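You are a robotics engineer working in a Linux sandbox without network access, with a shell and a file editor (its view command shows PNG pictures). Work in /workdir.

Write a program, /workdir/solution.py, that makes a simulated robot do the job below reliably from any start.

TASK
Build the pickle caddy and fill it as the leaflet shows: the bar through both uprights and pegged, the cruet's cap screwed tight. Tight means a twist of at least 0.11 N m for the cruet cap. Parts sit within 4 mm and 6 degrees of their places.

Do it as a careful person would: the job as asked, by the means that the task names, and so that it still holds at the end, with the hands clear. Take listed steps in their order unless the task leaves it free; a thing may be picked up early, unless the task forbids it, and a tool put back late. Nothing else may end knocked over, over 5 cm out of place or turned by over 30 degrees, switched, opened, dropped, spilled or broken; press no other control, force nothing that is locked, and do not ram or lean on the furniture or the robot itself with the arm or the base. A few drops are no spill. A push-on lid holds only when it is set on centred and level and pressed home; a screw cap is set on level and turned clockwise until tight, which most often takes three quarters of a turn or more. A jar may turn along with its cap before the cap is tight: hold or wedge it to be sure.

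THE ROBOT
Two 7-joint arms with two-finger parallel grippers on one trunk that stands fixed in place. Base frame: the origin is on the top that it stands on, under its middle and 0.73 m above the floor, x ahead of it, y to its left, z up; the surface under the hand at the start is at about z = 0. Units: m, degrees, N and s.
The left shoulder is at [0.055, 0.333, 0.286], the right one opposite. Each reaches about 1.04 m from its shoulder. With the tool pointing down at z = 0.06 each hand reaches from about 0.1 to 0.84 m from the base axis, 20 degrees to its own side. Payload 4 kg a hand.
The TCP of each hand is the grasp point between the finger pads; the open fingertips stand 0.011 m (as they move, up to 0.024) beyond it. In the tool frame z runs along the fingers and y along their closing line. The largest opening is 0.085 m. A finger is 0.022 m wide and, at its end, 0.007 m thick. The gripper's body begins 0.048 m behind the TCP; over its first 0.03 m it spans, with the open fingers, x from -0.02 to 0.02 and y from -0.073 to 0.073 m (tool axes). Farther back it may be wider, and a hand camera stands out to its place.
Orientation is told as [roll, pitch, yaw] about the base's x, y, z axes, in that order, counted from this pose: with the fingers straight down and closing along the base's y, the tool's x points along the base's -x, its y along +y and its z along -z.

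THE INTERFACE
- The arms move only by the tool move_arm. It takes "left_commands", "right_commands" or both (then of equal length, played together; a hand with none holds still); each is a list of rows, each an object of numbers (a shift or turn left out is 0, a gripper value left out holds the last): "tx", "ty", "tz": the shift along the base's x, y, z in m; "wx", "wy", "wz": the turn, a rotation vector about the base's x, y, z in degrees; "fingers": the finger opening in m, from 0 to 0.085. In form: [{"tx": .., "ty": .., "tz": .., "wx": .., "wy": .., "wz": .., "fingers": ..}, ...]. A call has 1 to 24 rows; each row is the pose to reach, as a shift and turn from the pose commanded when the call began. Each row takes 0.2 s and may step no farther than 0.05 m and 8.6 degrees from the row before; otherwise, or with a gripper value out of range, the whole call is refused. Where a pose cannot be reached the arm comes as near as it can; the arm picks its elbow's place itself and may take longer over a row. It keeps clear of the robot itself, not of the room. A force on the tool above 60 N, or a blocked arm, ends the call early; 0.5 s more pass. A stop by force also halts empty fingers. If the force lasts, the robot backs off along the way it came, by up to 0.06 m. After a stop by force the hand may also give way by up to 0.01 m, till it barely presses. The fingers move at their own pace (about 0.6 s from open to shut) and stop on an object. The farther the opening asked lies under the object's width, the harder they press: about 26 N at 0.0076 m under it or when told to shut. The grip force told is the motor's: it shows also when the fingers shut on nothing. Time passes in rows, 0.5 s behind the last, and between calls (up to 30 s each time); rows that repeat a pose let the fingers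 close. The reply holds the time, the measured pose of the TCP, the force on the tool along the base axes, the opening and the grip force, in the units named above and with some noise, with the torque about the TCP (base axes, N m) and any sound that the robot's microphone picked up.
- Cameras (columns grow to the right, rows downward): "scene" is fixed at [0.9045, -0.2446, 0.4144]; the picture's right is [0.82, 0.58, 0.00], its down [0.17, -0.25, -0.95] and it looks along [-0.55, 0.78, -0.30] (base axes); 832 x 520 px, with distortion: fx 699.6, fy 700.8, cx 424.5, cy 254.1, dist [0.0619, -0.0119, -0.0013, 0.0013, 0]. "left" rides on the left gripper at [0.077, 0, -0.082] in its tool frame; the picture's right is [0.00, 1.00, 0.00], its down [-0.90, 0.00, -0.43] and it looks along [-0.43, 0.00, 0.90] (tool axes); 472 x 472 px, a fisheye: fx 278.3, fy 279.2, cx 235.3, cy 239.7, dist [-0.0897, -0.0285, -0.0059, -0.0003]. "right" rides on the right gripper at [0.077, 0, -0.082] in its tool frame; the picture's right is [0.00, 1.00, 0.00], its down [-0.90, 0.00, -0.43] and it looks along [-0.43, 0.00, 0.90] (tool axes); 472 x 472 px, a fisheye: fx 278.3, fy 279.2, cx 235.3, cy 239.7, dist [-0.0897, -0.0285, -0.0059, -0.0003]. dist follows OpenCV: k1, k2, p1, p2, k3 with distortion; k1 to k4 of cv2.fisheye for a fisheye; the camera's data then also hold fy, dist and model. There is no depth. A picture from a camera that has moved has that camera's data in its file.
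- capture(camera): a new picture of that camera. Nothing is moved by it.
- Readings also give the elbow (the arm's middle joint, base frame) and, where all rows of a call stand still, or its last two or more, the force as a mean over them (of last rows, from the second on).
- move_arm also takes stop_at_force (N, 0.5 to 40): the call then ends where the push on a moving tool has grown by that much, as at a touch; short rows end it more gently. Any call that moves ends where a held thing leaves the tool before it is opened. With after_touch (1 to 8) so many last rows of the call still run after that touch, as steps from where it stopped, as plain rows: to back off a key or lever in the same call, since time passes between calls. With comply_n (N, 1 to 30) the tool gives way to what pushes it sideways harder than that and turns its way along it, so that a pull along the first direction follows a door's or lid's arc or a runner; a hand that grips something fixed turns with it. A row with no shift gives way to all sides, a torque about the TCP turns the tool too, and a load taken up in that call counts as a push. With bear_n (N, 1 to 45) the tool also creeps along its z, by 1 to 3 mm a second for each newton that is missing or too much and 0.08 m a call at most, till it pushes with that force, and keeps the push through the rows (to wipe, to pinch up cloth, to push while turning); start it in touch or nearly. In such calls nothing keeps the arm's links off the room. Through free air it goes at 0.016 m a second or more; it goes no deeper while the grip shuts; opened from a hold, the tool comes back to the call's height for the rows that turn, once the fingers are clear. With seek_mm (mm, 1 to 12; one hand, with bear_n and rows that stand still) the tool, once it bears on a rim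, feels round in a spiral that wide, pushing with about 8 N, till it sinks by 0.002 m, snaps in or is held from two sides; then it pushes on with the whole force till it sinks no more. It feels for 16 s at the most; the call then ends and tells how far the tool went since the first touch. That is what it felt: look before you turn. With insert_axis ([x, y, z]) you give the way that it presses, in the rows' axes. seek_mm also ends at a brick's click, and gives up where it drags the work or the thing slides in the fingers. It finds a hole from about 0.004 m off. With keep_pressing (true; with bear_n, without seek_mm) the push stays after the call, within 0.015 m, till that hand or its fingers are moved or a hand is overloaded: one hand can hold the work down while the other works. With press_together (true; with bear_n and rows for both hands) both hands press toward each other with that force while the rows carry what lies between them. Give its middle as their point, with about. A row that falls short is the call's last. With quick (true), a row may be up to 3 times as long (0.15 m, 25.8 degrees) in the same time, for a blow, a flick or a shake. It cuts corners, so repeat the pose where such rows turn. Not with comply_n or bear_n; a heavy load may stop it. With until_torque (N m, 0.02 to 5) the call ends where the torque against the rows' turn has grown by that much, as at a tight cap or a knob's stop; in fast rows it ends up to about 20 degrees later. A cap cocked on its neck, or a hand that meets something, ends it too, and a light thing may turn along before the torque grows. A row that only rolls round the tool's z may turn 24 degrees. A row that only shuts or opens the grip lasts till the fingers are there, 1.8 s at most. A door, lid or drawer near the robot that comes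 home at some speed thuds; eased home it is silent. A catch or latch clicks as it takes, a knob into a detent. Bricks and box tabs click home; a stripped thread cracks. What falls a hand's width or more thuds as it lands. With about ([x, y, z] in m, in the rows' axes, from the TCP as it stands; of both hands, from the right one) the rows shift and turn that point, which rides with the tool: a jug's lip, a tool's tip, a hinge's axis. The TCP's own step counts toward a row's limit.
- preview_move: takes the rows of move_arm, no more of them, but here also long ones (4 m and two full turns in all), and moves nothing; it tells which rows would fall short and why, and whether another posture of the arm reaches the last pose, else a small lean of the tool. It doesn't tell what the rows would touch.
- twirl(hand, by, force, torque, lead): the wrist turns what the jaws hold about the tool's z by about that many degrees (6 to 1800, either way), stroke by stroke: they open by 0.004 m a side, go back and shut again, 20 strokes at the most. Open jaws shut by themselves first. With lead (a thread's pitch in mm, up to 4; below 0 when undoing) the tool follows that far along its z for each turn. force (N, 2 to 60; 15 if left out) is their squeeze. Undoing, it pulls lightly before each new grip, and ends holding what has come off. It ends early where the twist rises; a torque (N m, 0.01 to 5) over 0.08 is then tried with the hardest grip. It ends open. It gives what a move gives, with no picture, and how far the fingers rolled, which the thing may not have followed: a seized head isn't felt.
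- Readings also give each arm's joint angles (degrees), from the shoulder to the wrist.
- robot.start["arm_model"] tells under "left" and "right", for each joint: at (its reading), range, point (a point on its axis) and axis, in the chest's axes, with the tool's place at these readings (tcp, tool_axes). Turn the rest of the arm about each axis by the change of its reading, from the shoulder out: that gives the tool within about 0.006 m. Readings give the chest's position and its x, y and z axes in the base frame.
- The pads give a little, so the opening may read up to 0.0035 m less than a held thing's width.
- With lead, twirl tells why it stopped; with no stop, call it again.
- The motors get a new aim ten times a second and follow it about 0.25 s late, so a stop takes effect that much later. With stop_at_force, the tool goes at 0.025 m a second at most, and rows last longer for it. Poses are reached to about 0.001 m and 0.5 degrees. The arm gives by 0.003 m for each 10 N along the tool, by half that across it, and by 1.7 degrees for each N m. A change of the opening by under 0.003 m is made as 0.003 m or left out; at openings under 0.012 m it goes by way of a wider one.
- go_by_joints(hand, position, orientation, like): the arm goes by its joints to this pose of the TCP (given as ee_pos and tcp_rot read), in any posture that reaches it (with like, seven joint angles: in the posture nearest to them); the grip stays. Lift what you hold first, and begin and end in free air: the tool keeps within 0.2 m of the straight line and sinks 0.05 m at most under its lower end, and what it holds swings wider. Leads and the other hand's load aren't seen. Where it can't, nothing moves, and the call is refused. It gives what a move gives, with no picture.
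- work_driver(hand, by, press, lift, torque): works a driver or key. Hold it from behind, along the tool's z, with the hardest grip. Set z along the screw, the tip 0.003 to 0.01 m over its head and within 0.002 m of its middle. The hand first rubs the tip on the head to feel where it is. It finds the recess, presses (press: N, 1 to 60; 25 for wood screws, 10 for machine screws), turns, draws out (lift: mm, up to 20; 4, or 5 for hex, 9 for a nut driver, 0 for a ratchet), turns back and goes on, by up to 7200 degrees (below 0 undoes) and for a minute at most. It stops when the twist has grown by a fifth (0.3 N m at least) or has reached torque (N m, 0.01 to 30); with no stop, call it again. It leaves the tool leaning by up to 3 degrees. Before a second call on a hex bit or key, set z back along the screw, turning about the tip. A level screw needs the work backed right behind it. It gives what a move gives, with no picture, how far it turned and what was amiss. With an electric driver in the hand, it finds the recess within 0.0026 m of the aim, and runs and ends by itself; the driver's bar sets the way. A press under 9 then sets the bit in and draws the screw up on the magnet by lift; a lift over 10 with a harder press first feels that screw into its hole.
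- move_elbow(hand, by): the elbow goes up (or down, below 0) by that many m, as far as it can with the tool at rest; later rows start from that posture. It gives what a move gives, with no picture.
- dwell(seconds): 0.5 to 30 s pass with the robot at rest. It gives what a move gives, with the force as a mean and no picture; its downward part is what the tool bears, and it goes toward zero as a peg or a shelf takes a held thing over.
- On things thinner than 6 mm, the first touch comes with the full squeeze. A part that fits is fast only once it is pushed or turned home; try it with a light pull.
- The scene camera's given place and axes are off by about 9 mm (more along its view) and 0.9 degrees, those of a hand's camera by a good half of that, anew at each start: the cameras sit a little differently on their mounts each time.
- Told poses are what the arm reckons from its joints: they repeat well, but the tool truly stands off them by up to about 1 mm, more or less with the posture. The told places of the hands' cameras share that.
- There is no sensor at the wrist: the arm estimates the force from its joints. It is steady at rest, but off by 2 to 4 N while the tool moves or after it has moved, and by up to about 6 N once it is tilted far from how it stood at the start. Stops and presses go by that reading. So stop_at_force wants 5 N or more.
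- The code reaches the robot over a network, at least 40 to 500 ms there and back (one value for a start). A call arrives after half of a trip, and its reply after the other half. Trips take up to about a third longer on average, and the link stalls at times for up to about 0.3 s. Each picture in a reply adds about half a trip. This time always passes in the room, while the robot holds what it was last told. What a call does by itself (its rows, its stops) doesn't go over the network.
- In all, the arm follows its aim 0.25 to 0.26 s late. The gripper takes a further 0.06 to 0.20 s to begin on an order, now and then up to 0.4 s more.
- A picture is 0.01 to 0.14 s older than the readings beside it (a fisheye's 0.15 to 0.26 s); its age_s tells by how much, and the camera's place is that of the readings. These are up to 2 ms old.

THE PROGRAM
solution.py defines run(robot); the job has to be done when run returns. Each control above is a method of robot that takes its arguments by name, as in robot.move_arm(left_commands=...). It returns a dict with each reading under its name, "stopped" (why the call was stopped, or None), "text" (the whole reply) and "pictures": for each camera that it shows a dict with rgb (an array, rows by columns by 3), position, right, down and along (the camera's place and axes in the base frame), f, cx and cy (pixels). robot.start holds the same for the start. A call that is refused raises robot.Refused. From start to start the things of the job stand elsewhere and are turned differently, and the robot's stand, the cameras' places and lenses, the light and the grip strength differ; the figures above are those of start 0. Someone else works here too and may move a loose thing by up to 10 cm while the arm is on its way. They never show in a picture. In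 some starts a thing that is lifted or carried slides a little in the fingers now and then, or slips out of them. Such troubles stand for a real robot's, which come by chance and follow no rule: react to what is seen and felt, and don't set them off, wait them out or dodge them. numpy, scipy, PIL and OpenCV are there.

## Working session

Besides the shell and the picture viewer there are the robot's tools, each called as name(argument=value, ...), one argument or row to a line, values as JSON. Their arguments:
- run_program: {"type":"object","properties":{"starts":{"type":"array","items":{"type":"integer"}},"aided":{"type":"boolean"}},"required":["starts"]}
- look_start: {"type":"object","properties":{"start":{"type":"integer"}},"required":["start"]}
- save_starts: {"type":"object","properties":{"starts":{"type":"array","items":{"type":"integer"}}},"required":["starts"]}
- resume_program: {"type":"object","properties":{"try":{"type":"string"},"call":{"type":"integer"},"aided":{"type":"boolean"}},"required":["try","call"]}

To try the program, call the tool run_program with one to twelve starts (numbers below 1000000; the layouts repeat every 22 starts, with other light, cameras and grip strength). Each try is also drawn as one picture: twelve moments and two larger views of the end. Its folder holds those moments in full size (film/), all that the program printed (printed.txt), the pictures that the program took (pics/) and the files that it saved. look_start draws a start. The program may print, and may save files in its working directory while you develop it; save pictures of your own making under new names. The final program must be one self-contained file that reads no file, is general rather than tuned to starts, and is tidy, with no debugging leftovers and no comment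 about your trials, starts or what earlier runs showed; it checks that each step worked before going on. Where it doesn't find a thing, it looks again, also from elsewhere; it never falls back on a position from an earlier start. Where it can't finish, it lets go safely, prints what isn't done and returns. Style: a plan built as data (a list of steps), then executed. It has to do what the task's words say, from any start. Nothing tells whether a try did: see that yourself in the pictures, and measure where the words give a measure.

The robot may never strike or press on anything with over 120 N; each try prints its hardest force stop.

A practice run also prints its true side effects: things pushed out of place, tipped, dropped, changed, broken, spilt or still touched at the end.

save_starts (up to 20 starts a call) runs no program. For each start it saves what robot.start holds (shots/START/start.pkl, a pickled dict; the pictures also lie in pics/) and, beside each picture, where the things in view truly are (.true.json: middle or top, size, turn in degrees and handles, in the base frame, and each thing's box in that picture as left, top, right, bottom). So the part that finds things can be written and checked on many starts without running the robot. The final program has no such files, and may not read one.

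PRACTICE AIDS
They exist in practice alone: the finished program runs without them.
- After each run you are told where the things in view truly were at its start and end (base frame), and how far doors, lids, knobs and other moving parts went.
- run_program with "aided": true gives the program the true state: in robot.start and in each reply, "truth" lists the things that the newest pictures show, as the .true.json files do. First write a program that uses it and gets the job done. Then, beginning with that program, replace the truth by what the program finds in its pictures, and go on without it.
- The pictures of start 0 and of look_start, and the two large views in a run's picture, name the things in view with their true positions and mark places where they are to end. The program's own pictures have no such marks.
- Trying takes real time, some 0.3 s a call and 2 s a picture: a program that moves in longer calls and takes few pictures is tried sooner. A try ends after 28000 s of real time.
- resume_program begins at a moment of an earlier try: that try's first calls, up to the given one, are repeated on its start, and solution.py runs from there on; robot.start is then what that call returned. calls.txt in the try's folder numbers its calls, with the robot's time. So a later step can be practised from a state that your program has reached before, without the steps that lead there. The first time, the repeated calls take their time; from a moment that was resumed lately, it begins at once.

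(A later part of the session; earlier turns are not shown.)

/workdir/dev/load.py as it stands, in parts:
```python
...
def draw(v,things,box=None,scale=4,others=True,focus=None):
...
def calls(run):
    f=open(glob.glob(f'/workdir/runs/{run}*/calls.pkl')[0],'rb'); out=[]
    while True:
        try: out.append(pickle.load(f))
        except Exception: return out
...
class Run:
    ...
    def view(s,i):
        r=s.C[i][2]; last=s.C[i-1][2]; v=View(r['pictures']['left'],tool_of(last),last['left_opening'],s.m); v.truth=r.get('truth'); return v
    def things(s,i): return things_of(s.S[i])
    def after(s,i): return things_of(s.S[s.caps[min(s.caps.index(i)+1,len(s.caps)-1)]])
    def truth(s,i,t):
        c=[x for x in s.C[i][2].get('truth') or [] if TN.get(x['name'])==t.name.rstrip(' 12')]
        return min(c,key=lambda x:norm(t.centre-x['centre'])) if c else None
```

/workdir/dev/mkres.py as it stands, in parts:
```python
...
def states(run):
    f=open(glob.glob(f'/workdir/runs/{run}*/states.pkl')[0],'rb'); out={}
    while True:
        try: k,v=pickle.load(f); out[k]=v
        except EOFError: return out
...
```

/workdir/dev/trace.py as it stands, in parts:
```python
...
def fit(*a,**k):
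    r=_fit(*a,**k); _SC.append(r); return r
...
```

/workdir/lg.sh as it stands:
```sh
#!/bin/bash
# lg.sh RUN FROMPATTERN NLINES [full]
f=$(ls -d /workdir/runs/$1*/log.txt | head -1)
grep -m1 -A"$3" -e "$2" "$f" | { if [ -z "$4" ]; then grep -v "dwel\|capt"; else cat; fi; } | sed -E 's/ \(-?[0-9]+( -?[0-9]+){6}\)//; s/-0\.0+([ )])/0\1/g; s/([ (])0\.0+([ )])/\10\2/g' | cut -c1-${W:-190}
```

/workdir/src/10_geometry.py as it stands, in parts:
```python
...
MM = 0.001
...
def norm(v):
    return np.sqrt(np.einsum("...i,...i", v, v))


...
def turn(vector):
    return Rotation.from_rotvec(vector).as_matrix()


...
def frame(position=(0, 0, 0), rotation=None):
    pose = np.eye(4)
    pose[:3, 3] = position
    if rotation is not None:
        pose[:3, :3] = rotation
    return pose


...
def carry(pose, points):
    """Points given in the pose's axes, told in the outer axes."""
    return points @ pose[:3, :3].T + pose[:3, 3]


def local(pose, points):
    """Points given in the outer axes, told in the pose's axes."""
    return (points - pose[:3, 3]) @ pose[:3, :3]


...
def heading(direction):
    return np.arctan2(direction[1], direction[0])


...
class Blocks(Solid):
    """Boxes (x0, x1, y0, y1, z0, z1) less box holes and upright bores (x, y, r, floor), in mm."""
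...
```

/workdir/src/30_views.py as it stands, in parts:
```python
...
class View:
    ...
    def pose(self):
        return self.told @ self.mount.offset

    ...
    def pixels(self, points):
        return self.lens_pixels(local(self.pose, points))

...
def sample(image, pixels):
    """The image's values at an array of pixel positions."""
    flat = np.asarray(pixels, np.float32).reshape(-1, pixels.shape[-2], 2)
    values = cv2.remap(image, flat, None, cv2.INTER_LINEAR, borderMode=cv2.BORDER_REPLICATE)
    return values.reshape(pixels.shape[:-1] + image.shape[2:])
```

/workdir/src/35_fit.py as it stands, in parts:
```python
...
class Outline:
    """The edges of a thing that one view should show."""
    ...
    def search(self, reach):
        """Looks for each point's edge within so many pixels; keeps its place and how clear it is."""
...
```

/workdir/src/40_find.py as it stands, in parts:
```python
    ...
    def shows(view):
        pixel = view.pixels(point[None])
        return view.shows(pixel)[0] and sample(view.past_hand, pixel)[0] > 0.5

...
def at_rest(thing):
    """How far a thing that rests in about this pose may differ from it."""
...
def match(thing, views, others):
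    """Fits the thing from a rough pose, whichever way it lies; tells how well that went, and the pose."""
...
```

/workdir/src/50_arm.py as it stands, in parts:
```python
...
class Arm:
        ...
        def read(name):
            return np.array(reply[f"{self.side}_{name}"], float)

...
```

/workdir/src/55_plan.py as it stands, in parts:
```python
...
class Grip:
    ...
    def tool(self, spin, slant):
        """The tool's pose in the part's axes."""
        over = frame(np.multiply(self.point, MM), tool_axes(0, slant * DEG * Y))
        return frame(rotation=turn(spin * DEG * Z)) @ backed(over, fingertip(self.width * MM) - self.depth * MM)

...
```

```bash
cd /workdir && W=210 ./lg.sh 023_start1 "STEP shaker" 75 | grep -v "SEE_\|FIND_S" | cut -c1-175 | head -60; grep -l "leant on" runs/0*/log.txt
```

```text
==== STEP shaker call 411 t592
  #412 move 18  t596 (212.8 1089.6 129.0) (15.8 7.9 -49.0) F(-1.8 0.8 0.6) T(-0.08 -0.43 -0.01) op40.8 
  #415 move 14  t601 (213.6 1091.0 130.0) (-11.3 14.2 -151.8) F(-1.1 1.0 -1.5) T(-0.03 -0.39 -0.08) op40.8 
LOCATE 0.75 shaker (223.5 1123.5 17.2) T90.0 err(-0.5 0.5 0.2) trueT90 sc(7 74 75 75) cpu0
SET_RIGHT shaker
TAKE shaker cost18.2 grip[0, 0, 62] tilt31 roll-11>-73
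  #418 move 8  t610 (216.8 1111.7 74.9) (6.9 29.6 -88.7) F(-1.0 2.8 0.4) T(-0.32 -0.36 0.14) op51.5 
  #421 move 1  t612 (218.1 1116.7 66.8) (7.2 30.0 -88.6) F(-1.3 2.4 -0.6) T(-0.33 -0.56 0.11) op51.5 
  #422 move 9 stop_a=8 t615 (221.7 1136.5 30.7) (6.8 29.5 -89.3) F(-1.6 2.0 1.8) T(-0.33 -0.47 0.02) op51.5 
  #423 move 1  t616 (222.9 1136.9 31.3) (6.5 29.8 -89.4) F(0.6 1.6 -0.1) T(-0.13 -0.21 0.26) op33.9 
TAKE shaker (223.6 1123.3 17.1) T90.0 err(-0.4 0.3 0.1) trueT90 sc(70 73) cpu0
  #424 move 4  t618 (222.8 1136.8 56.1) (6.5 29.8 -89.4) F(-1.6 2.2 -1.3) T(-0.19 -0.43 -0.04) op33.6 
  #425 move 8  t620 (221.8 966.4 69.3) (0 30.1 -44.8) F(-0.7 2.4 -1.0) T(-0.16 -0.11 0.28) op33.6 
  #428 move 1  t622 (221.7 967.2 63.0) (0.1 30.1 -45.4) F(-0.5 1.7 -0.1) T(-0.17 -0.14 0.14) op33.6 
  #429 move 13 stop_a=7 t626 (221.8 967.8 43.4) (0.2 30.1 -45.2) F(-1.7 1.0 0.2) T(-0.17 -0.27 0) op33.6 ["stopped in row 13 (left hand): the force on the tool changed by as m
  #430 move 1  t627 (221.9 968.0 43.5) (0.2 29.6 -45.2) F(-2.0 0.5 0.2) T(-0.06 -0.30 -0.05) op43.5 
  #431 move 4  t628 (239.3 949.6 86.7) (0.2 29.6 -45.2) F(-1.1 1.8 -1.8) T(-0.22 -0.20 0.12) op43.5 
  #432 move 5  t631 (231.3 959.1 145.8) (-0.1 0 -30.1) F(-0.9 0.9 -0.3) T(-0.01 -0.27 0.16) op43.5 
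  #435 move 14  t635 (231.4 958.0 145.7) (0 0.2 -129.7) F(-1.3 -0.1 -0.5) T(0.22 -0.20 0.04) op43.5 
LOCATE 0.66 shaker (230.5 958.9 29.3) T90.0 err(-0.5 -0.1 0.3) trueT90 sc(18 66 64 69) cpu0
SET_RIGHT shaker
TAKE shaker cost12.9 grip[0, 0, 62] tilt0 roll121>30
  #438 move 13  t648 (214.3 974.9 97.8) (0 0.0 134.9) F(0 0.0 -0.2) T(0.25 -0.11 0.14) op52.5 
  #441 move 1  t650 (215.2 974.1 86.3) (0 0.0 134.9) F(-1.1 0.5 -1.9) T(0.10 -0.21 0.04) op52.5 
  #442 move 8 stop_a=8 t652 (214.8 973.9 46.6) (0 0.1 134.9) F(-1.1 1.1 0.1) T(-0.17 -0.20 0.10) op52.5 
  #443 move 1  t654 (214.8 974.0 47.0) (0 0.1 134.9) F(-0.4 0.8 -0.2) T(-0.13 -0.20 0.10) op33.6 
TAKE shaker (230.5 958.5 29.3) T90.0 err(-0.5 -0.5 0.3) trueT90 sc(72 67) cpu0
  #444 move 5  t656 (214.9 973.4 71.0) (0 0.0 134.9) F(-2.3 0.7 -1.2) T(0.07 -0.54 0.05) op33.6 
  #445 move 13  t659 (215.1 949.8 71.8) (0.1 -0.1 -135.4) F(-0.8 3.0 -1.8) T(-0.36 -0.12 0.14) op33.6 
  #448 move 1  t661 (216.0 949.1 66.9) (0.1 -0.1 -135.0) F(-0.2 0.1 -1.0) T(0.01 -0.12 0.06) op33.6 
  #449 move 13 stop_a=7 t664 (215.2 949.5 46.8) (0.2 0.4 -134.5) F(-0.8 0.2 0.6) T(0.03 -0.11 0.14) op33.6 ["stopped in row 13 (left hand): the force on the tool changed by as
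  #450 move 1  t665 (215.2 949.5 46.7) (0.2 0.3 -134.5) F(-0.8 0.5 0.3) T(0.03 -0.13 0.15) op43.5 
  #451 move 4  t667 (214.4 948.8 96.8) (0.2 0.3 -134.5) F(-0.7 -0.5 -1.9) T(0.24 -0.07 0.16) op43.5 
  #452 move 2  t668 (231.9 965.4 146.2) (-0.4 0 -130.3) F(-1.0 -0.4 -1.3) T(0.31 -0.33 0.08) op43.5 
  #455 move 14  t672 (230.9 965.7 145.8) (0.3 0.1 -29.6) F(-0.7 2.3 -1.0) T(-0.19 -0.18 0.13) op43.5 
LOCATE 0.74 shaker (228.4 966.9 29.3) T90.0 err(-0.6 -1.1 0.3) trueT90 sc(15 74 74 73) cpu0
SET_RIGHT shaker
TAKE shaker cost10.5 grip[0, 0, 62] tilt45 roll45>84
  #458 move 16  t680 (180.3 917.2 78.3) (-0.4 44.9 -134.5) F(-1.2 3.2 0.2) T(-0.42 -0.17 -0.04) op52.5 ['the left forearm leant on something, up to 12 N']
  #461 move 1  t683 (184.6 920.4 70.5) (-0.1 45.0 -134.8) F(-2.2 3.4 0.7) T(-0.37 -0.46 0.06) op52.5 ['the left forearm leant on something, up to 34 N', 'stops so far: 1', 'st
  #462 move 9 stop_a=8 t685 (204.6 942.0 42.0) (0 45.0 -134.3) F(-1.1 2.9 0.2) T(-0.31 -0.22 0.15) op52.5 ['stops so far: 1']
  #463 move 1  t687 (204.4 941.9 42.1) (0 45.0 -134.3) F(-1.2 3.0 0.1) T(-0.32 -0.21 0.12) op33.9 ['stops so far: 1']
TAKE shaker (228.4 966.9 29.3) T90.0 err(-0.6 -1.1 0.3) trueT90 sc(69 73) cpu0
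  #464 move 4  t688 (205.2 942.5 66.0) (0 45.0 -134.3) F(-0.2 2.1 -0.9) T(-0.19 -0.29 0.17) op33.9 ['stops so far: 1']
  #465 move 21  t693 (237.9 955.3 111.9) (-0.2 -45.1 150.2) F(0.7 1.8 -1.3) T(-0.17 0.09 0.38) op33.9 ['stops so far: 1']
  #468 move 1  t696 (239.7 955.7 106.0) (-0.1 -45.1 150.2) F(-3.4 1.1 -0.3) T(-0.19 -0.33 0.08) op33.9 ['stops so far: 1']
  #469 move 13 stop_a=7 t699 (238.9 955.4 88.0) (0.2 -44.6 150.0) F(0.1 1.1 1.8) T(-0.24 -0.25 0.31) op33.9 ['stops so far: 1', "stopped in row 13 (left hand): the force on th
  #470 move 1  t700 (238.9 955.4 87.9) (0.2 -44.6 150.0) F(0.2 1.4 1.3) T(-0.20 -0.28 0.30) op42.9 ['stops so far: 1']
runs/023_start1/log.txt
```

```bash
cd /workdir && for s in 3 7 12; do echo "--- $s"; W=150 ./lg.sh 023_start$s "STEP cap" 400 | grep -v "^  #\|RECOVER\|FIND_S" | cut -c1-130 | sed -n 1,26p; done
```

```text
--- 3
==== STEP cap call 256 t461
LOCATE 0.82 cap (153.0 353.3 14.0) T0.0 err(1.0 0.3 0) trueT0 sc(82 42 35 52 50 82) cpu0
SET_RIGHT cap
TAKE cap cost15.9 grip[0, 0, 9] tilt32 roll2>-6
!!!! TROUBLE the cap is no longer where it was
LOCATE 0.79 cap (152.9 353.3 14.0) T0.0 err(0.9 0.3 0) trueT0 sc(79 42 42 40 44 80) cpu0
SET_RIGHT cap
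!!!! TROUBLE the cap cannot be reached
LOCATE 0.80 cap (152.9 353.1 14.0) T0.0 err(0.9 0.1 0) trueT0 sc(80 41 39 52 52 80) cpu0
SET_RIGHT cap
TAKE cap cost15.1 grip[0, 0, 9] tilt32 roll4>-6
!!!! TROUBLE the cap is no longer where it was
LOCATE 0.78 cap (153.0 353.4 14.0) T0.0 err(1.0 0.4 0) trueT0 sc(78 46 40 39 46 78) cpu0
SET_RIGHT cap
TAKE cap cost15.4 grip[0, 0, 9] tilt32 roll3>-6
!!!! TROUBLE the hand met something on its way to the cap
LOCATE 0.83 cap (152.9 353.2 14.0) T0.0 err(0.9 0.2 0) trueT0 sc(83 44 34 41 49 83) cpu0
SET_RIGHT cap
!!!! TROUBLE the cap cannot be reached
==== FAILED cap t570
--- 7
==== STEP cap call 248 t442
LOCATE 0.76 cap (152.3 298.3 11.2) T6.5 err(1.3 1.3 -2.8) trueT0 sc(68 32 37 39 31 79) cpu0
SET_RIGHT cap
!!!! TROUBLE the cap cannot be reached
LOCATE 0.72 cap (152.5 297.9 14.0) T0.0 err(1.5 0.9 0) trueT0 sc(76 32 35 42 34 84) cpu1
SET_RIGHT cap
!!!! TROUBLE the cap cannot be reached
LOCATE 0.73 cap (152.2 298.2 14.0) T0.0 err(1.2 1.2 0) trueT0 sc(67 38 35 33 36 83) cpu0
SET_RIGHT cap
!!!! TROUBLE the cap cannot be reached
LOCATE 0.72 cap (152.5 297.9 14.0) T0.0 err(1.5 0.9 0) trueT0 sc(65 36 37 41 29 83) cpu0
SET_RIGHT cap
!!!! TROUBLE the cap cannot be reached
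LOCATE 0.73 cap (152.3 298.1 14.0) T0.0 err(1.3 1.1 0) trueT0 sc(68 27 38 34 39 84) cpu0
SET_RIGHT cap
!!!! TROUBLE the cap cannot be reached
==== FAILED cap t613
--- 12
==== STEP cap call 252 t404
LOCATE 0.63 cap (154.7 344.0 12.5) T132.0 err(1.7 0 0.5) trueT133 sc(43 30 31 38 63 63) cpu0
SET_RIGHT cap
TAKE cap cost22.1 grip[0, 0, 9] tilt46 roll-36>139
TAKE cap (155.0 344.3 12.8) T131.9 err(2.0 0.3 0.8) trueT133 sc(68 60) cpu0
SEE_LOAD cap (367.1 352.1 47.9) T96.7 err(1.1 1.1 -1.1) trueT91 inhand(-12.8 -0.2 27.0)(57.0 -0.3 6.2) sc(45 41 6 9 12 8) cpu0
LOCATE 0.37 cap (342.7 345.0 26.0) T0.0 err(-2.3 3.0 2.0) trueT133 sc(7 37 34 37 42 37) cpu1
TAKE cap cost3.2 grip[0, 0, 8] tilt0 roll-20>-19
TAKE cap (342.1 344.7 26.0) T0.0 err(-2.9 2.7 2.0) trueT133 sc(38 42) cpu0
SEE_BASE base (452.9 702.9 24.0) T0.0 err(0.9 -0.1 0) trueT0 yawerr0.3 sc(71) cpu0
SEE_LOAD cap (496.3 727.5 114.0) T0.2 err(-4.7 -0.5 2.0) trueT133 inhand(-1.0 0.9 26.3)(0 0.3 -57.3) sc(22 21 15 13 13 11) cpu0
SEE_BASE base (453.1 702.9 24.0) T0.0 err(1.1 -0.1 0) trueT0 yawerr0.3 sc(76) cpu0
SEE_LOAD cap (496.2 727.1 113.5) T0.2 err(-4.8 -1.9 2.5) trueT132 inhand(-2.4 1.5 26.3)(0 0.3 -57.3) sc(37 40 18 16 15 15) cpu0
SEE_BASE base (452.9 702.6 24.0) T0.0 err(0.9 -0.4 0) trueT0 yawerr0.3 sc(79) cpu0
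SEE_LOAD cap (495.0 725.3 109.3) T10.5 err(-6.0 -5.7 -2.7) trueT131 inhand(-3.5 2.2 30.8)(-10.7 0.3 -56.3) sc(40 43 28 26 23 18) c
SEE_BASE base (453.0 703.0 24.0) T0.0 err(1.0 0 0) trueT0 yawerr0.3 sc(87) cpu0
SEE_LOAD cap (496.3 729.2 113.7) T0.0 err(-5.7 -5.8 -2.3) trueT126 inhand(-3.2 2.0 30.8)(-10.7 0.3 -56.3) sc(37 37 15 14 13 13) cp
INSERT height 1.2 sc(37 37 15 14 13 13) cpu2
SEE_BASE base (452.9 703.2 24.0) T0.0 err(0.9 0.2 0) trueT0 yawerr0.3 sc(75) cpu0
!!!! TROUBLE the fingers did not close on the cap as they should
SEE_BASE base (452.6 703.3 24.0) T0.0 err(0.6 0.3 0) trueT0 yawerr0.3 sc(76) cpu0
!!!! TROUBLE the fingers did not close on the cap as they should
SEE_BASE base (452.6 703.4 24.0) T0.0 err(0.6 0.4 0) trueT0 yawerr0.3 sc(75) cpu0
!!!! TROUBLE the fingers did not close on the cap as they should
SEE_BASE base (452.9 703.3 24.0) T0.0 err(0.9 0.3 0) trueT0 yawerr0.3 sc(76) cpu0
!!!! TROUBLE the fingers did not close on the cap as they should
```

```bash
cd /workdir && for s in 0 1 4 5 6 8 9 13; do echo -n "$s: "; grep -h TURN_CAP runs/023_start$s/log.txt | python3 -c "
import sys,re
o=[]
for l in sys.stdin:
    m=re.match(r'TURN_CAP twist (\S+) angle (\d+) (\[.*\])',l); t=sorted(eval(m[3]),key=lambda x:x[1])
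    o.append('%s/%s:%s'%(m[1].replace('0.','.')[:4 if m[1][0]=='-' else 3],m[2],round((t[1][0]-t[0][0])%360) if len(t)==2 else '?'))
print(' '.join(o))"; done; cat > dev/stats.py <<'E'
import re,sys,glob,collections,numpy as np
S=collections.defaultdict(list)
for f in sorted(sum((glob.glob(f'/workdir/runs/{r}*/log.txt') for r in sys.argv[1:]),[])):
    for l in open(f):
        m=re.match(r'(LOCATE|SEE_BASE|SEE_LOAD|IS_SEATED|TAKE) (?:[\d.]+ |True |False )?([a-z ]+?)(?: \d)? \(.*?\) T([\d.]+) err\((.*?)\) trueT(\d+).*sc\((.*)\)',l)
        if m:
            sc=[int(x) for x in m[6].split()]; e=np.linalg.norm([float(x) for x in m[4].split()]); good=e<3.5 and abs(float(m[3])-int(m[5]))<8
            s=int(float(l.split()[1])*100) if m[1]=='LOCATE' else (sc[-2] if m[1]=='TAKE' else sc[-1] if m[1]=='IS_SEATED' else max(sc))
            S[m[1],m[2]].append((s,good))
for k,v in sorted(S.items()):
    g=sorted(s for s,ok in v if ok); b=sorted(s for s,ok in v if not ok)
    print(k,'n',len(g),'good',g[:4],'med',g and g[len(g)//2],'| bad',len(b),b[-7:])
E
python3 dev/stats.py 023
```

```text
0: .02/90:349 -.01/90:262 .00/90:173 .02/90:84 -.19/90:355 .02/90:267 .01/90:178 -.02/90:90 .05/45:7 -.03/45:358 .14/45:352 .24/45:351
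1: .01/90:110 .00/90:22 .02/90:293 .03/90:203 .01/90:114 -.01/90:26 .02/90:297 .05/90:208 .11/45:124 .09/45:116 .14/45:117 .13/45:115
4: -.01/90:76 .01/90:348 .00/90:259 -.01/90:175 -.01/90:86 -.03/90:358 .01/90:272 .09/90:182 .11/45:95 .12/45:76 .07/45:76 .14/45:75 .11/45:76 .08/45:75 .09/45:76 .12/45:76 .14/45:76
5: .03/90:260 .02/90:170 -.04/90:81 -.04/90:351 .07/90:262 .04/90:173 .08/90:85 .04/90:355 .14/45:277 .06/45:265 .13/45:263
6: .05/90:325 .00/90:236 .01/90:147 -.05/90:58 -.02/90:330 .02/90:242 .06/90:154 .08/90:64 .09/45:339 .18/45:326 .15/45:325
8: -.01/90:35 .02/90:310 -.02/90:224 .04/90:136 -.02/90:50 .05/90:324 .05/90:239 -.03/90:151 .19/45:62 .18/45:35
9: .00/90:46 -.02/90:317 .02/90:228 .00/90:139 .00/90:50 .02/90:322 .01/90:232 .03/90:143 .12/45:59 .09/45:51 .20/45:46 .17/45:46
13: -.34/90:350 .09/90:261 -.06/90:176 .06/90:89 .05/90:0 .04/90:271 .00/90:183 .01/90:96 .11/45:11 .08/45:351 .10/45:351 .11/45:350 .29/45:351 .15/45:351
('IS_SEATED', 'blue crock') n 11 good [60, 63, 66, 70] med 72 | bad 0 []
('IS_SEATED', 'blue lid') n 15 good [70, 71, 73, 74] med 76 | bad 0 []
('IS_SEATED', 'cap') n 12 good [76, 78, 79, 81] med 84 | bad 0 []
('IS_SEATED', 'cruet') n 11 good [44, 48, 57, 58] med 59 | bad 0 []
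('IS_SEATED', 'peg') n 16 good [61, 61, 63, 63] med 73 | bad 2 [1, 7]
('IS_SEATED', 'shaker') n 11 good [53, 57, 62, 65] med 69 | bad 1 [61]
('IS_SEATED', 'upright') n 30 good [64, 67, 68, 71] med 79 | bad 2 [7, 11]
('IS_SEATED', 'white crock') n 11 good [80, 81, 82, 82] med 83 | bad 0 []
('IS_SEATED', 'white lid') n 15 good [61, 61, 64, 67] med 70 | bad 0 []
('LOCATE', 'bar') n 6 good [59, 61, 69, 69] med 69 | bad 16 [74, 76, 76, 78, 81, 82, 82]
('LOCATE', 'blue crock') n 12 good [56, 57, 61, 61] med 66 | bad 1 [56]
('LOCATE', 'blue lid') n 15 good [68, 68, 74, 79] med 82 | bad 0 []
('LOCATE', 'cap') n 26 good [63, 69, 72, 72] med 80 | bad 1 [37]
('LOCATE', 'cruet') n 14 good [53, 56, 57, 57] med 59 | bad 0 []
('LOCATE', 'peg') n 9 good [76, 76, 77, 79] med 80 | bad 20 [20, 23, 25, 27, 28, 28, 28]
('LOCATE', 'shaker') n 11 good [66, 70, 71, 71] med 73 | bad 1 [49]
('LOCATE', 'upright') n 23 good [78, 80, 80, 80] med 84 | bad 15 [27, 28, 28, 30, 30, 32, 32]
('LOCATE', 'white crock') n 15 good [73, 73, 76, 76] med 78 | bad 0 []
('LOCATE', 'white lid') n 20 good [73, 73, 74, 80] med 86 | bad 0 []
('SEE_BASE', 'base') n 401 good [59, 60, 61, 61] med 87 | bad 19 [62, 62, 63, 63, 64, 64, 66]
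('SEE_LOAD', 'bar') n 10 good [52, 62, 67, 74] med 80 | bad 0 []
('SEE_LOAD', 'blue crock') n 13 good [24, 26, 30, 32] med 35 | bad 0 []
('SEE_LOAD', 'blue lid') n 15 good [33, 35, 42, 43] med 51 | bad 0 []
('SEE_LOAD', 'cap') n 15 good [16, 39, 45, 55] med 66 | bad 5 [22, 37, 40, 43, 64]
('SEE_LOAD', 'cruet') n 18 good [27, 34, 35, 35] med 40 | bad 0 []
('SEE_LOAD', 'peg') n 13 good [57, 64, 67, 68] med 76 | bad 12 [76, 76, 79, 80, 81, 81, 81]
('SEE_LOAD', 'shaker') n 10 good [39, 42, 48, 51] med 53 | bad 2 [37, 49]
('SEE_LOAD', 'upright') n 23 good [64, 65, 66, 69] med 72 | bad 1 [12]
('SEE_LOAD', 'white crock') n 14 good [32, 35, 37, 37] med 68 | bad 0 []
('SEE_LOAD', 'white lid') n 19 good [40, 44, 44, 45] med 64 | bad 1 [66]
('TAKE', 'bar') n 22 good [49, 55, 59, 60] med 78 | bad 0 []
('TAKE', 'blue crock') n 12 good [58, 59, 61, 63] med 65 | bad 1 [81]
('TAKE', 'blue lid') n 15 good [76, 78, 79, 79] med 80 | bad 0 []
('TAKE', 'cap') n 16 good [65, 67, 68, 68] med 78 | bad 1 [38]
('TAKE', 'cruet') n 14 good [49, 49, 52, 53] med 56 | bad 0 []
('TAKE', 'peg') n 9 good [78, 79, 80, 85] med 88 | bad 0 []
('TAKE', 'shaker') n 11 good [60, 68, 69, 70] med 73 | bad 1 [70]
('TAKE', 'upright') n 23 good [76, 77, 77, 79] med 84 | bad 0 []
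('TAKE', 'white crock') n 13 good [67, 69, 71, 72] med 74 | bad 0 []
('TAKE', 'white lid') n 20 good [60, 67, 75, 77] med 82 | bad 0 []
```

```bash
cd /workdir && python3 - <<'E'
import re,glob,numpy as np
for f in sorted(glob.glob('runs/023*/log.txt')):
    for l in open(f):
        m=re.match(r'(LOCATE|SEE_LOAD|IS_SEATED|TAKE) (?:[\d.]+ |True |False )?([a-z ]+?)(?: \d)? \(.*?\) T([\d.]+) err\((.*?)\) trueT(\d+).*sc\((.*)\)',l)
        if m and not (m[1]=='LOCATE' and m[2] in('bar','peg','upright')) and 'start12' not in f:
            e=np.linalg.norm([float(x) for x in m[4].split()])
            if e>2.8 or abs(float(m[3])-int(m[5]))>4: print(f[14:16],re.sub(r'\) T',' T',l.strip())[:150])
E
grep -c "INSERT" runs/023*/log.txt | tr '\n' ' '; grep -h "^INSERT" runs/023*/log.txt | awk '{print $3}' | sort -n | tr '\n' ' '
```

```text
0/ SEE_LOAD white lid (370.5 328.7 50.2 T5.2 err(0.5 -0.3 0.2) trueT0 inhand(2.0 0.2 42.0)(-4.9 0.0 -57.1) sc(64 72) cpu0
0/ SEE_LOAD peg 1 (344.5 591.8 181.8 T2.7 err(0.5 -2.2 -2.2) trueT1 yawerr-0.9 inhand(-10.7 0.4 64.0)(12.6 0.2 -55.9) sc(57 31 37 34 45 36) cpu0
0/ IS_SEATED True peg 1 (344.2 592.1 153.6 T0.3 err(0.2 -2.9 -0.4) trueT0 yawerr-0.6 sc(76) cpu0
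1/ SEE_LOAD cap (296.2 499.3 46.0 T7.3 err(-3.8 -1.7 -4.0) trueT0 inhand(-0.3 0.4 34.1)(-17.0 0.2 -54.7) sc(64 64 16 15 11 11) cpu0
13 SEE_LOAD blue lid (378.3 549.6 91.3 T0.5 err(-2.7 -0.4 -1.7) trueT0 inhand(-1.6 0.6 38.0)(0.1 -0.2 -57.3) sc(73 72) cpu0
13 IS_SEATED True peg 1 (431.6 496.2 153.1 T0.5 err(0.6 -2.8 -0.9) trueT0 yawerr0.2 sc(61) cpu0
2/ SEE_LOAD upright 1 (389.7 568.5 117.2 T0.2 err(4.7 -44.5 22.2) trueT39 yawerr1.6 inhand(-1.1 -0.3 125.1)(0.0 0.1 -57.3) sc(6 7 6 6 12 10) cpu1
2/ IS_SEATED False upright 1 (389.6 569.4 91.0 T0.0 err(3.6 -54.6 50.0) trueT90 yawerr-81.8 sc(7) cpu0
2/ IS_SEATED False upright 1 (389.6 569.4 91.0 T0.0 err(3.6 -54.6 50.0) trueT90 yawerr-81.8 sc(11) cpu0
3/ SEE_LOAD white lid (348.0 300.2 50.5 T5.5 err(1.0 0.2 0.5) trueT0 inhand(6.5 -0.1 41.1)(-14.2 -0.2 -55.5) sc(53 40 10 14 27 28) cpu0
4/ SEE_LOAD white lid (356.6 369.5 51.7 T9.0 err(0.6 -0.5 1.7) trueT0 inhand(2.5 0.2 40.7)(-1.2 0.0 -57.3) sc(66 66 60 53 49 44) cpu1
4/ LOCATE 0.77 cap (206.0 335.0 19.5 T33.5 err(1.0 0.0 -0.5) trueT29 sc(75 38 28 37 24 77) cpu0
5/ LOCATE 0.57 blue crock (379.2 1022.6 38.1 T22.2 err(0.2 -1.4 4.1) trueT25 sc(53 18 57 35 23 25) cpu1
5/ TAKE blue crock (379.3 1022.7 38.4 T22.5 err(0.3 -1.3 4.4) trueT25 sc(81 44) cpu0
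5/ SEE_LOAD blue crock (334.4 489.1 61.3 T6.4 err(-1.6 1.1 1.3) trueT2 inhand(-22.4 0.9 43.0)(35.6 -0.0 -44.9) sc(29 30 65 69 60 50) cpu1
6/ LOCATE 0.69 cap (212.4 388.1 19.2 T33.3 err(0.4 0.1 -0.8) trueT29 sc(69 37 27 41 37 70) cpu1
6/ TAKE cap (212.5 388.2 19.4 T33.5 err(0.5 0.2 -0.6) trueT29 sc(65 68) cpu0
6/ SEE_LOAD cap (363.0 388.9 56.3 T26.9 err(0.0 0.9 -0.7) trueT20 inhand(8.1 0.2 28.1)(-49.1 -0.1 -29.6) sc(20 55 16 16 15 11) cpu0
6/ SEE_LOAD shaker (334.1 928.9 76.6 T0.8 err(1.1 0.9 1.6) trueT179 inhand(44.1 0.8 60.9)(-40.6 -0.3 -40.5) sc(49 31 35 33 31 24) cpu1
6/ LOCATE 0.49 shaker (333.5 928.1 52.0 T0.0 err(-0.5 1.1 0.0) trueT180 sc(49 12 6 49 11 11) cpu1
6/ TAKE shaker (333.6 927.7 52.0 T0.0 err(-0.4 0.7 0.0) trueT180 sc(70 53) cpu0
6/ SEE_LOAD shaker (443.7 722.7 86.7 T0.4 err(-0.3 0.7 1.7) trueT180 inhand(0.1 -0.8 74.9)(0.2 0.2 -57.3) sc(37 15 24 35 30 18) cpu1
6/ IS_SEATED True shaker (443.6 722.5 58.0 T0.0 err(-0.4 1.5 0.0) trueT180 sc(61) cpu0
7/ SEE_LOAD white lid (341.3 301.8 53.0 T8.6 err(1.3 0.8 1.0) trueT1 inhand(1.8 -0.3 39.5)(-1.7 0.0 -57.3) sc(57 48 15 10 10 9) cpu0
7/ LOCATE 0.76 cap (152.3 298.3 11.2 T6.5 err(1.3 1.3 -2.8) trueT0 sc(68 32 37 39 31 79) cpu0
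8/ SEE_LOAD peg 1 (478.2 583.5 199.7 T10.5 err(2.2 -2.5 -5.3) trueT10 yawerr-0.0 inhand(-11.5 -0.0 69.3)(10.4 -0.2 -56.4) sc(39 18 54 59 21 21) cpu0
8/ SEE_LOAD peg 1 (536.7 605.5 183.7 T0.3 err(2.7 -0.5 -6.3) trueT1 yawerr-0.3 inhand(-11.5 -0.1 69.3)(10.4 -0.2 -56.4) sc(49 40 32 20 22 42) cpu0
8/ SEE_LOAD peg 1 (535.5 605.6 178.2 T2.9 err(3.5 -0.4 -10.8) trueT3 yawerr-0.4 inhand(-16.9 -0.2 72.0)(14.2 -0.2 -55.5) sc(44 31 13 26 43 31) cpu1
8/ IS_SEATED False peg 1 (533.6 606.4 153.5 T0.2 err(65.6 228.4 115.5) trueT0 yawerr80.7 sc(1) cpu0
8/ IS_SEATED False peg 1 (533.6 606.4 153.5 T0.2 err(65.6 228.4 115.5) trueT0 yawerr80.7 sc(7) cpu0
9/ SEE_LOAD upright 1 (329.5 637.3 116.7 T0.4 err(-2.5 -0.7 -1.3) trueT0 yawerr0.0 inhand(-1.0 0.7 125.4)(-0.3 0.0 -57.3) sc(68 78) cpu0
9/ SEE_LOAD upright 1 (330.2 637.4 116.9 T0.2 err(-2.8 -0.6 -1.1) trueT0 yawerr0.0 inhand(-1.1 0.4 125.4)(-0.3 0.0 -57.3) sc(77 78) cpu0
9/ LOCATE 0.73 cap (206.2 365.4 19.8 T35.8 err(0.2 -0.6 -0.2) trueT30 sc(73 35 21 41 22 74) cpu1
9/ TAKE cap (206.1 365.3 19.6 T35.8 err(0.1 -0.7 -0.4) trueT30 sc(72 75) cpu0
9/ SEE_LOAD cap (356.4 390.6 55.1 T24.6 err(-0.6 0.6 -0.9) trueT19 inhand(7.7 0.6 28.7)(-48.1 -0.2 -31.2) sc(12 16 16 13 10 11) cpu0
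9/ SEE_LOAD peg 1 (506.6 695.4 176.7 T1.2 err(-4.4 -1.6 -6.3) trueT1 yawerr-0.7 inhand(-11.8 0.4 69.6)(11.1 0.2 -56.2) sc(54 34 41 37 21 10) cpu0
9/ SEE_LOAD peg 1 (508.7 697.2 183.4 T0.5 err(-4.3 -0.8 -6.6) trueT1 yawerr-0.7 inhand(-11.9 0.1 69.6)(11.1 0.2 -56.2) sc(78 81) cpu0
9/ SEE_LOAD peg 1 (507.0 696.8 182.9 T0.4 err(-4.0 -1.2 -6.1) trueT1 yawerr-0.3 inhand(-12.3 -0.0 69.6)(11.1 0.2 -56.2) sc(78 79) cpu0
9/ SEE_LOAD peg 1 (507.6 696.5 183.2 T0.3 err(-3.4 -0.5 -6.8) trueT1 yawerr-0.4 inhand(-12.1 -0.2 69.6)(11.1 0.2 -56.2) sc(76 76) cpu0
9/ SEE_LOAD peg 1 (509.3 696.9 183.2 T0.1 err(-3.7 -1.1 -6.8) trueT0 yawerr-0.3 inhand(-12.2 -0.1 69.6)(11.1 0.2 -56.2) sc(72 73) cpu0
9/ SEE_LOAD peg 1 (506.5 696.7 183.6 T0.3 err(-3.5 -1.3 -6.4) trueT0 yawerr-0.9 inhand(-11.7 0.4 69.6)(11.1 0.2 -56.2) sc(79 80) cpu0
9/ SEE_LOAD peg 1 (507.9 695.4 183.2 T0.3 err(-4.1 -1.6 -6.8) trueT1 yawerr-0.8 inhand(-11.9 0.3 69.6)(11.1 0.2 -56.2) sc(79 81) cpu0
9/ SEE_LOAD peg 1 (507.6 698.4 183.4 T0.8 err(-4.4 -1.6 -6.6) trueT1 yawerr-0.8 inhand(-12.1 0.3 69.6)(11.1 0.2 -56.2) sc(74 76) cpu0
9/ SEE_LOAD peg 1 (511.1 698.0 183.1 T0.5 err(-3.9 -1.0 -5.9) trueT1 yawerr-0.3 inhand(-12.0 0.4 69.6)(11.1 0.2 -56.2) sc(80 81) cpu0
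runs/023_start0/log.txt:11 runs/023_start1/log.txt:9 runs/023_start12/log.txt:8 runs/023_start13/log.txt:11 runs/023_start2/log.txt:1 runs/023_start3/log.txt:7 runs/023_start4/log.txt:11 runs/023_start5/log.txt:9 runs/023_start6/log.txt:9 runs/023_start7/log.txt:7 runs/023_start8/log.txt:10 runs/023_start9/log.txt:11 -2.7 -2.3 -1.9 -1.8 -1.5 -1.4 -1.3 -1.3 -1.2 -0.8 -0.7 -0.6 -0.6 -0.5 -0.5 -0.5 -0.5 -0.5 -0.4 -0.4 -0.4 -0.4 -0.3 -0.3 -0.3 -0.3 -0.3 -0.3 -0.3 -0.3 -0.3 -0.2 -0.2 -0.2 -0.2 -0.2 -0.2 -0.2 -0.2 -0.2 -0.2 -0.2 -0.2 -0.2 -0.2 -0.2 -0.2 -0.2 -0.1 -0.1 -0.1 -0.1 -0.1 -0.1 -0.1 -0.1 -0.1 -0.1 -0.1 -0.1 -0.0 -0.0 -0.0 -0.0 -0.0 -0.0 0.0 0.0 0.0 0.0 0.0 0.0 0.0 0.1 0.1 0.1 0.1 0.1 0.1 0.1 0.1 0.1 0.2 0.2 0.2 0.2 0.2 0.2 0.2 0.2 0.2 0.2 0.3 0.3 0.3 0.3 0.4 0.5 0.6 0.6 1.2 1.5 3.0 9.8 
```

```bash
cd /workdir && W=150 ./lg.sh 023_start9 "STEP peg 1" 26 full | cut -c1-150 | tail -17; grep -A22 "STEP peg 1" runs/023_start9/log.txt | grep capt
```

```text
  #538 move 3  t861 (469.9 926.5 124.1) (-0.1 10.7 -91.8) F(-0.1 -0.3 0) T(-0.25 0.06 0.26) op42.0 
  #539 dwel 0 second=0.5 t862 (469.4 927.1 124.8) (-0.1 10.8 -91.6) F(-0.4 -0.5 -0.2) T(-0.12 -0.03 0.18) op42.0 
  #540 capt
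  #541 move 1  t864 (469.6 929.2 113.6) (-0.1 10.8 -90.6) F(-0.8 -1.5 0.4) T(0.07 -0.22 0.06) op42.0 
  #542 move 8 stop_a=8 t867 (469.5 935.7 76.1) (0.2 11.0 -90.1) F(-0.3 0 0.9) T(-0.22 -0.15 0.24) op42.0 
  #543 move 1  t868 (469.8 934.8 76.2) (0.3 11.0 -90.1) F(-0.4 -0.4 0.9) T(-0.16 -0.06 0.14) op23.9 
TAKE peg 1 (469.6 940.2 38.1) T1.0 err(-0.4 0.2 0.1) trueT0 yawerr-0.5 sc(80 78) cpu0
  #544 move 5  t870 (469.5 936.1 99.9) (0.3 11.1 -90.1) F(-0.4 0.1 -0.6) T(-0.10 -0.11 0.07) op23.9 
  #545 move 14  t874 (505.3 695.4 221.2) (0.1 10.0 -162.3) F(-0.5 0.1 0.9) T(-0.30 0.01 0.20) op23.9 
  #546 dwel 0 second=0.5 t875 (505.5 695.6 221.3) (0.1 10.0 -162.3) F(-0.5 0.1 1.0) T(-0.30 0.02 0.19) op23.9 
  #547 capt
SEE_BASE base (414.2 666.6 24.0) T0.0 err(-0.8 0.6 0) trueT0 yawerr-0.2 sc(90) cpu0
SEE_LOAD peg 1 (506.6 695.4 176.7) T1.2 err(-4.4 -1.6 -6.3) trueT1 yawerr-0.7 inhand(-11.8 0.4 69.6)(11.1 0.2 -56.2) sc(54 34 41 37 21 10) cpu0
SEE_BAR bar (413.0 666.5 141.5) T0.1 err(-1.0 -0.5 -0.5) trueT0 yawerr-0.3 seat(-1.2 0.2 129.5) sc(75) cpu0
  #548 move 2  t877 (507.0 696.6 227.9) (-0.3 11.0 -162.4) F(-0.1 -0.1 1.7) T(-0.09 0.05 0.02) op23.9 
  #549 dwel 0 second=0.5 t878 (507.1 696.7 228.0) (-0.3 11.0 -162.4) F(-0.1 -0.1 1.6) T(-0.09 0.06 0.02) op23.9 
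  #550 capt
  #534 capt
  #537 capt
  #540 capt
  #547 capt
```

```bash
cd /workdir/dev && python3 - <<'E'
from load import *
R=Run('023_start9'); ims=[]
v=R.view(547)
for T in (R.things(547),R.after(547)):
    p=T['peg 1']
    st=R.S[547] if not ims else R.S[550]
    p.pose=v.tool@st['in_hand']
    ims.append(draw(v,[p],box=130,scale=4))
    print(np.round(st['in_hand'][:3,3]*1000,1), np.round(p.centre*1000,1), R.truth(547,p)['centre'],len(Outline(v,p,[])))
cv2.imwrite('/tmp/a.png',np.hstack(ims)[...,::-1])
E
```

```text
[-6.4 -0.5 64.1] [510.  697.3 183.1] [0.511, 0.697, 0.183] 144
[-11.8   0.4  69.6] [506.6 695.4 176.7] [0.511, 0.697, 0.183] 157
```

View /tmp/a.png

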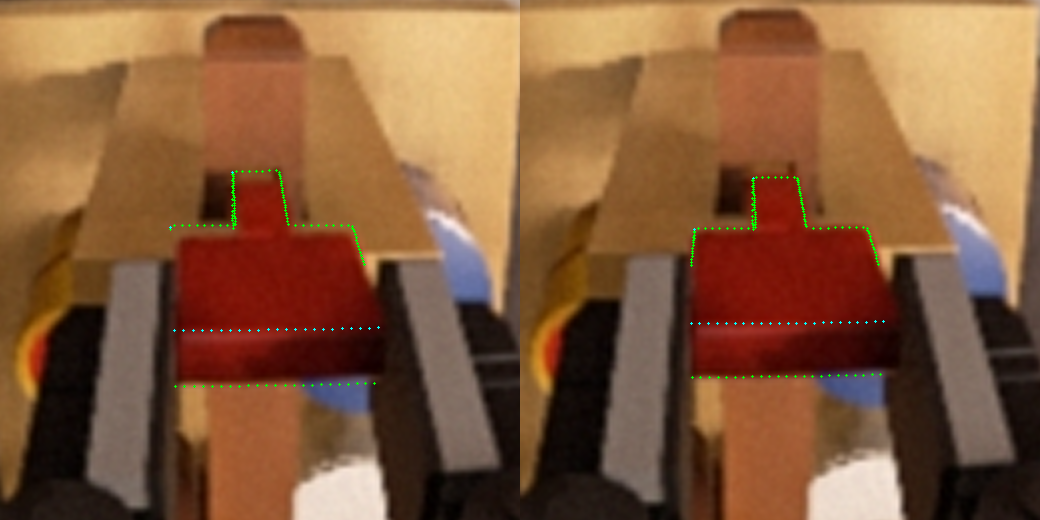

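```bash
cd /workdir/dev && cat > m1.py <<'E'
from load import *
import re,collections
res=collections.defaultdict(list)
PLAIN=Blocks([(-5, 5, -28, 28, 18, 146), (-5, 5, -18, 18, 0, 18)])
for s in (0,1,4,5,6,8,9,13):
    R=Run(f'023_start{s}/'[:-1] if s!=1 else '023_start1/../023_start1')
    L=open(f'/workdir/runs/023_start{s}/log.txt').read()
    for name in('upright 1','upright 2'):
        c0=int(re.search(f'STEP {name} call (\\d+)',L)[1]); ids=[i for i in R.caps if i>c0][:3]
        V=[R.view(i) for i in ids]; T=R.things(ids[-1]); t=T[name]; oth=[x for x in T.values() if x is not t]
        fit(t,V,at_rest(t),oth,(3,2,2))
        for v in V:
            o=Outline(v,t,oth); o.search(3)
            px=norm(v.pixels(carry(t.pose,o.points+MM*o.outward))-v.pixels(carry(t.pose,o.points)))
            eye=local(t.pose,v.eye); sx=np.sign(eye[0])
            for p,out,off,cl,k in zip(o.points*1000,o.outward,o.offsets,o.clear,px):
                if cl<0.3: continue
                near='near' if p[0]*sx>4.9 else 'far' if p[0]*sx<-4.9 else 'side'
                if near=='side': continue
                if abs(p[2]-146)<0.01: key,ax,sg='top',2,1
                elif abs(p[2]-18)<0.01: key,ax,sg='shoulder',2,1
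                elif abs(p[2]-117)<0.01 and abs(p[1])<9: key,ax,sg='sill',2,1
                elif abs(p[2]-135)<0.01 and abs(p[1])<9: key,ax,sg='lintel',2,1
                elif abs(abs(p[1])-9)<0.01: key,ax,sg='jamb',1,np.sign(p[1])
                elif abs(abs(p[1])-28)<0.01: key,ax,sg='edge',1,np.sign(p[1])
                else: continue
                if abs(out[ax])>0.3: res[key,near].append(sg*off/k/out[ax])
for k,v in sorted(res.items()): print(k,len(v),'%.2f'%np.median(v),'iqr',np.round(np.percentile(v,[25,75]),2))
E
sed -i "s#glob.glob(f'/workdir/runs/{run}\*/calls.pkl')\[0\]#sorted(glob.glob(f'/workdir/runs/{run}*/calls.pkl'))[0]#; s#glob.glob(f'/workdir/runs/{run}\*/states.pkl')\[0\]#sorted(glob.glob(f'/workdir/runs/{run}*/states.pkl'))[0]#" load.py mkres.py; sed -i 's#ls -d /workdir/runs/$1\*/log.txt | head -1#ls -d /workdir/runs/$1/log.txt 2>/dev/null || ls -d /workdir/runs/$1*/log.txt | head -1#' ../lg.sh; python3 m1.py; grep -h -A12 "TAKE peg" ../runs/023_start{0,4,13}/log.txt | grep -B1 "^TAKE peg.*err" | grep -o "op[0-9.]*"
```

```text
('edge', 'far') 1132 -0.18 iqr [-0.37 -0.02]
('edge', 'near') 6128 -0.20 iqr [-0.35 -0.06]
('jamb', 'near') 796 -0.55 iqr [-0.92 -0.25]
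('lintel', 'near') 350 -2.31 iqr [-2.62 -1.98]
('shoulder', 'near') 16 0.34 iqr [0.06 0.53]
('sill', 'far') 247 -1.75 iqr [-2.19 -1.54]
('sill', 'near') 329 -1.14 iqr [-1.5 -0.7]
('top', 'far') 990 -0.03 iqr [-0.21  0.21]
('top', 'near') 1256 -0.04 iqr [-0.27  0.13]
op24.0
op6.8
op24.1
op6.9
op6.7
op6.7
```

```bash
cd /workdir/dev && cat > m2.py <<'E'
from load import *
import re
ims=[]
for s in (0,1,4,5,6,8,9,13):
    R=Run(f'023_start{s}'); L=open(f'/workdir/runs/023_start{s}/log.txt').read()
    c0=int(re.search(f'STEP bar call (\\d+)',L)[1]); ids=[i for i in R.caps if i>c0][:2]
    V=[R.view(i) for i in ids]; T=R.things(ids[-1]); t=T['bar']; oth=[x for x in T.values() if x is not t]
    t.pose=frame(t.pose[:3,3],turn(heading(t.pose[:3,0])*Z)); fit(t,V,at_rest(t),oth); o=''
    for v in V:
        for x in(-1,1):
            p=v.pixels(carry(t.pose,np.array([[100*x,0,8],[85*x,0,8],[100*x,0,8]])*MM))
            if v.shows(p).all():
                o+=' %.2f/%.2f'%tuple(sample(v.tones[2],p)[:2]); c=p[0].astype(int); ims.append(cv2.resize(cv2.getRectSubPix(v.rgb,(40,40),tuple(map(float,p[0]))),None,fx=3,fy=3))
    print(s,o)
ims=ims[:24]
while len(ims)%8: ims.append(0*ims[0])
cv2.imwrite('/tmp/a.png',np.vstack([np.hstack(ims[k:k+8]) for k in range(0,len(ims),8)])[...,::-1])
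E
python3 m2.py
```

```text
0  0.12/0.74 0.08/0.59 0.03/0.85 0.19/0.85
1  0.09/0.86 0.35/0.43 0.04/0.68 0.30/0.84
4  0.04/0.78 0.10/0.74 0.19/0.70 0.08/0.66
5  0.14/0.88 0.20/0.89 0.11/0.89 0.06/0.73
6  0.28/0.77 0.07/1.00 0.16/0.70 0.09/0.92
8  0.33/1.00 0.07/0.95 0.11/1.02 0.13/1.12
9  0.15/0.52 0.13/0.79 0.06/0.59 0.14/0.87
13  0.07/0.74 0.07/0.73 0.02/0.88 0.18/0.94
```

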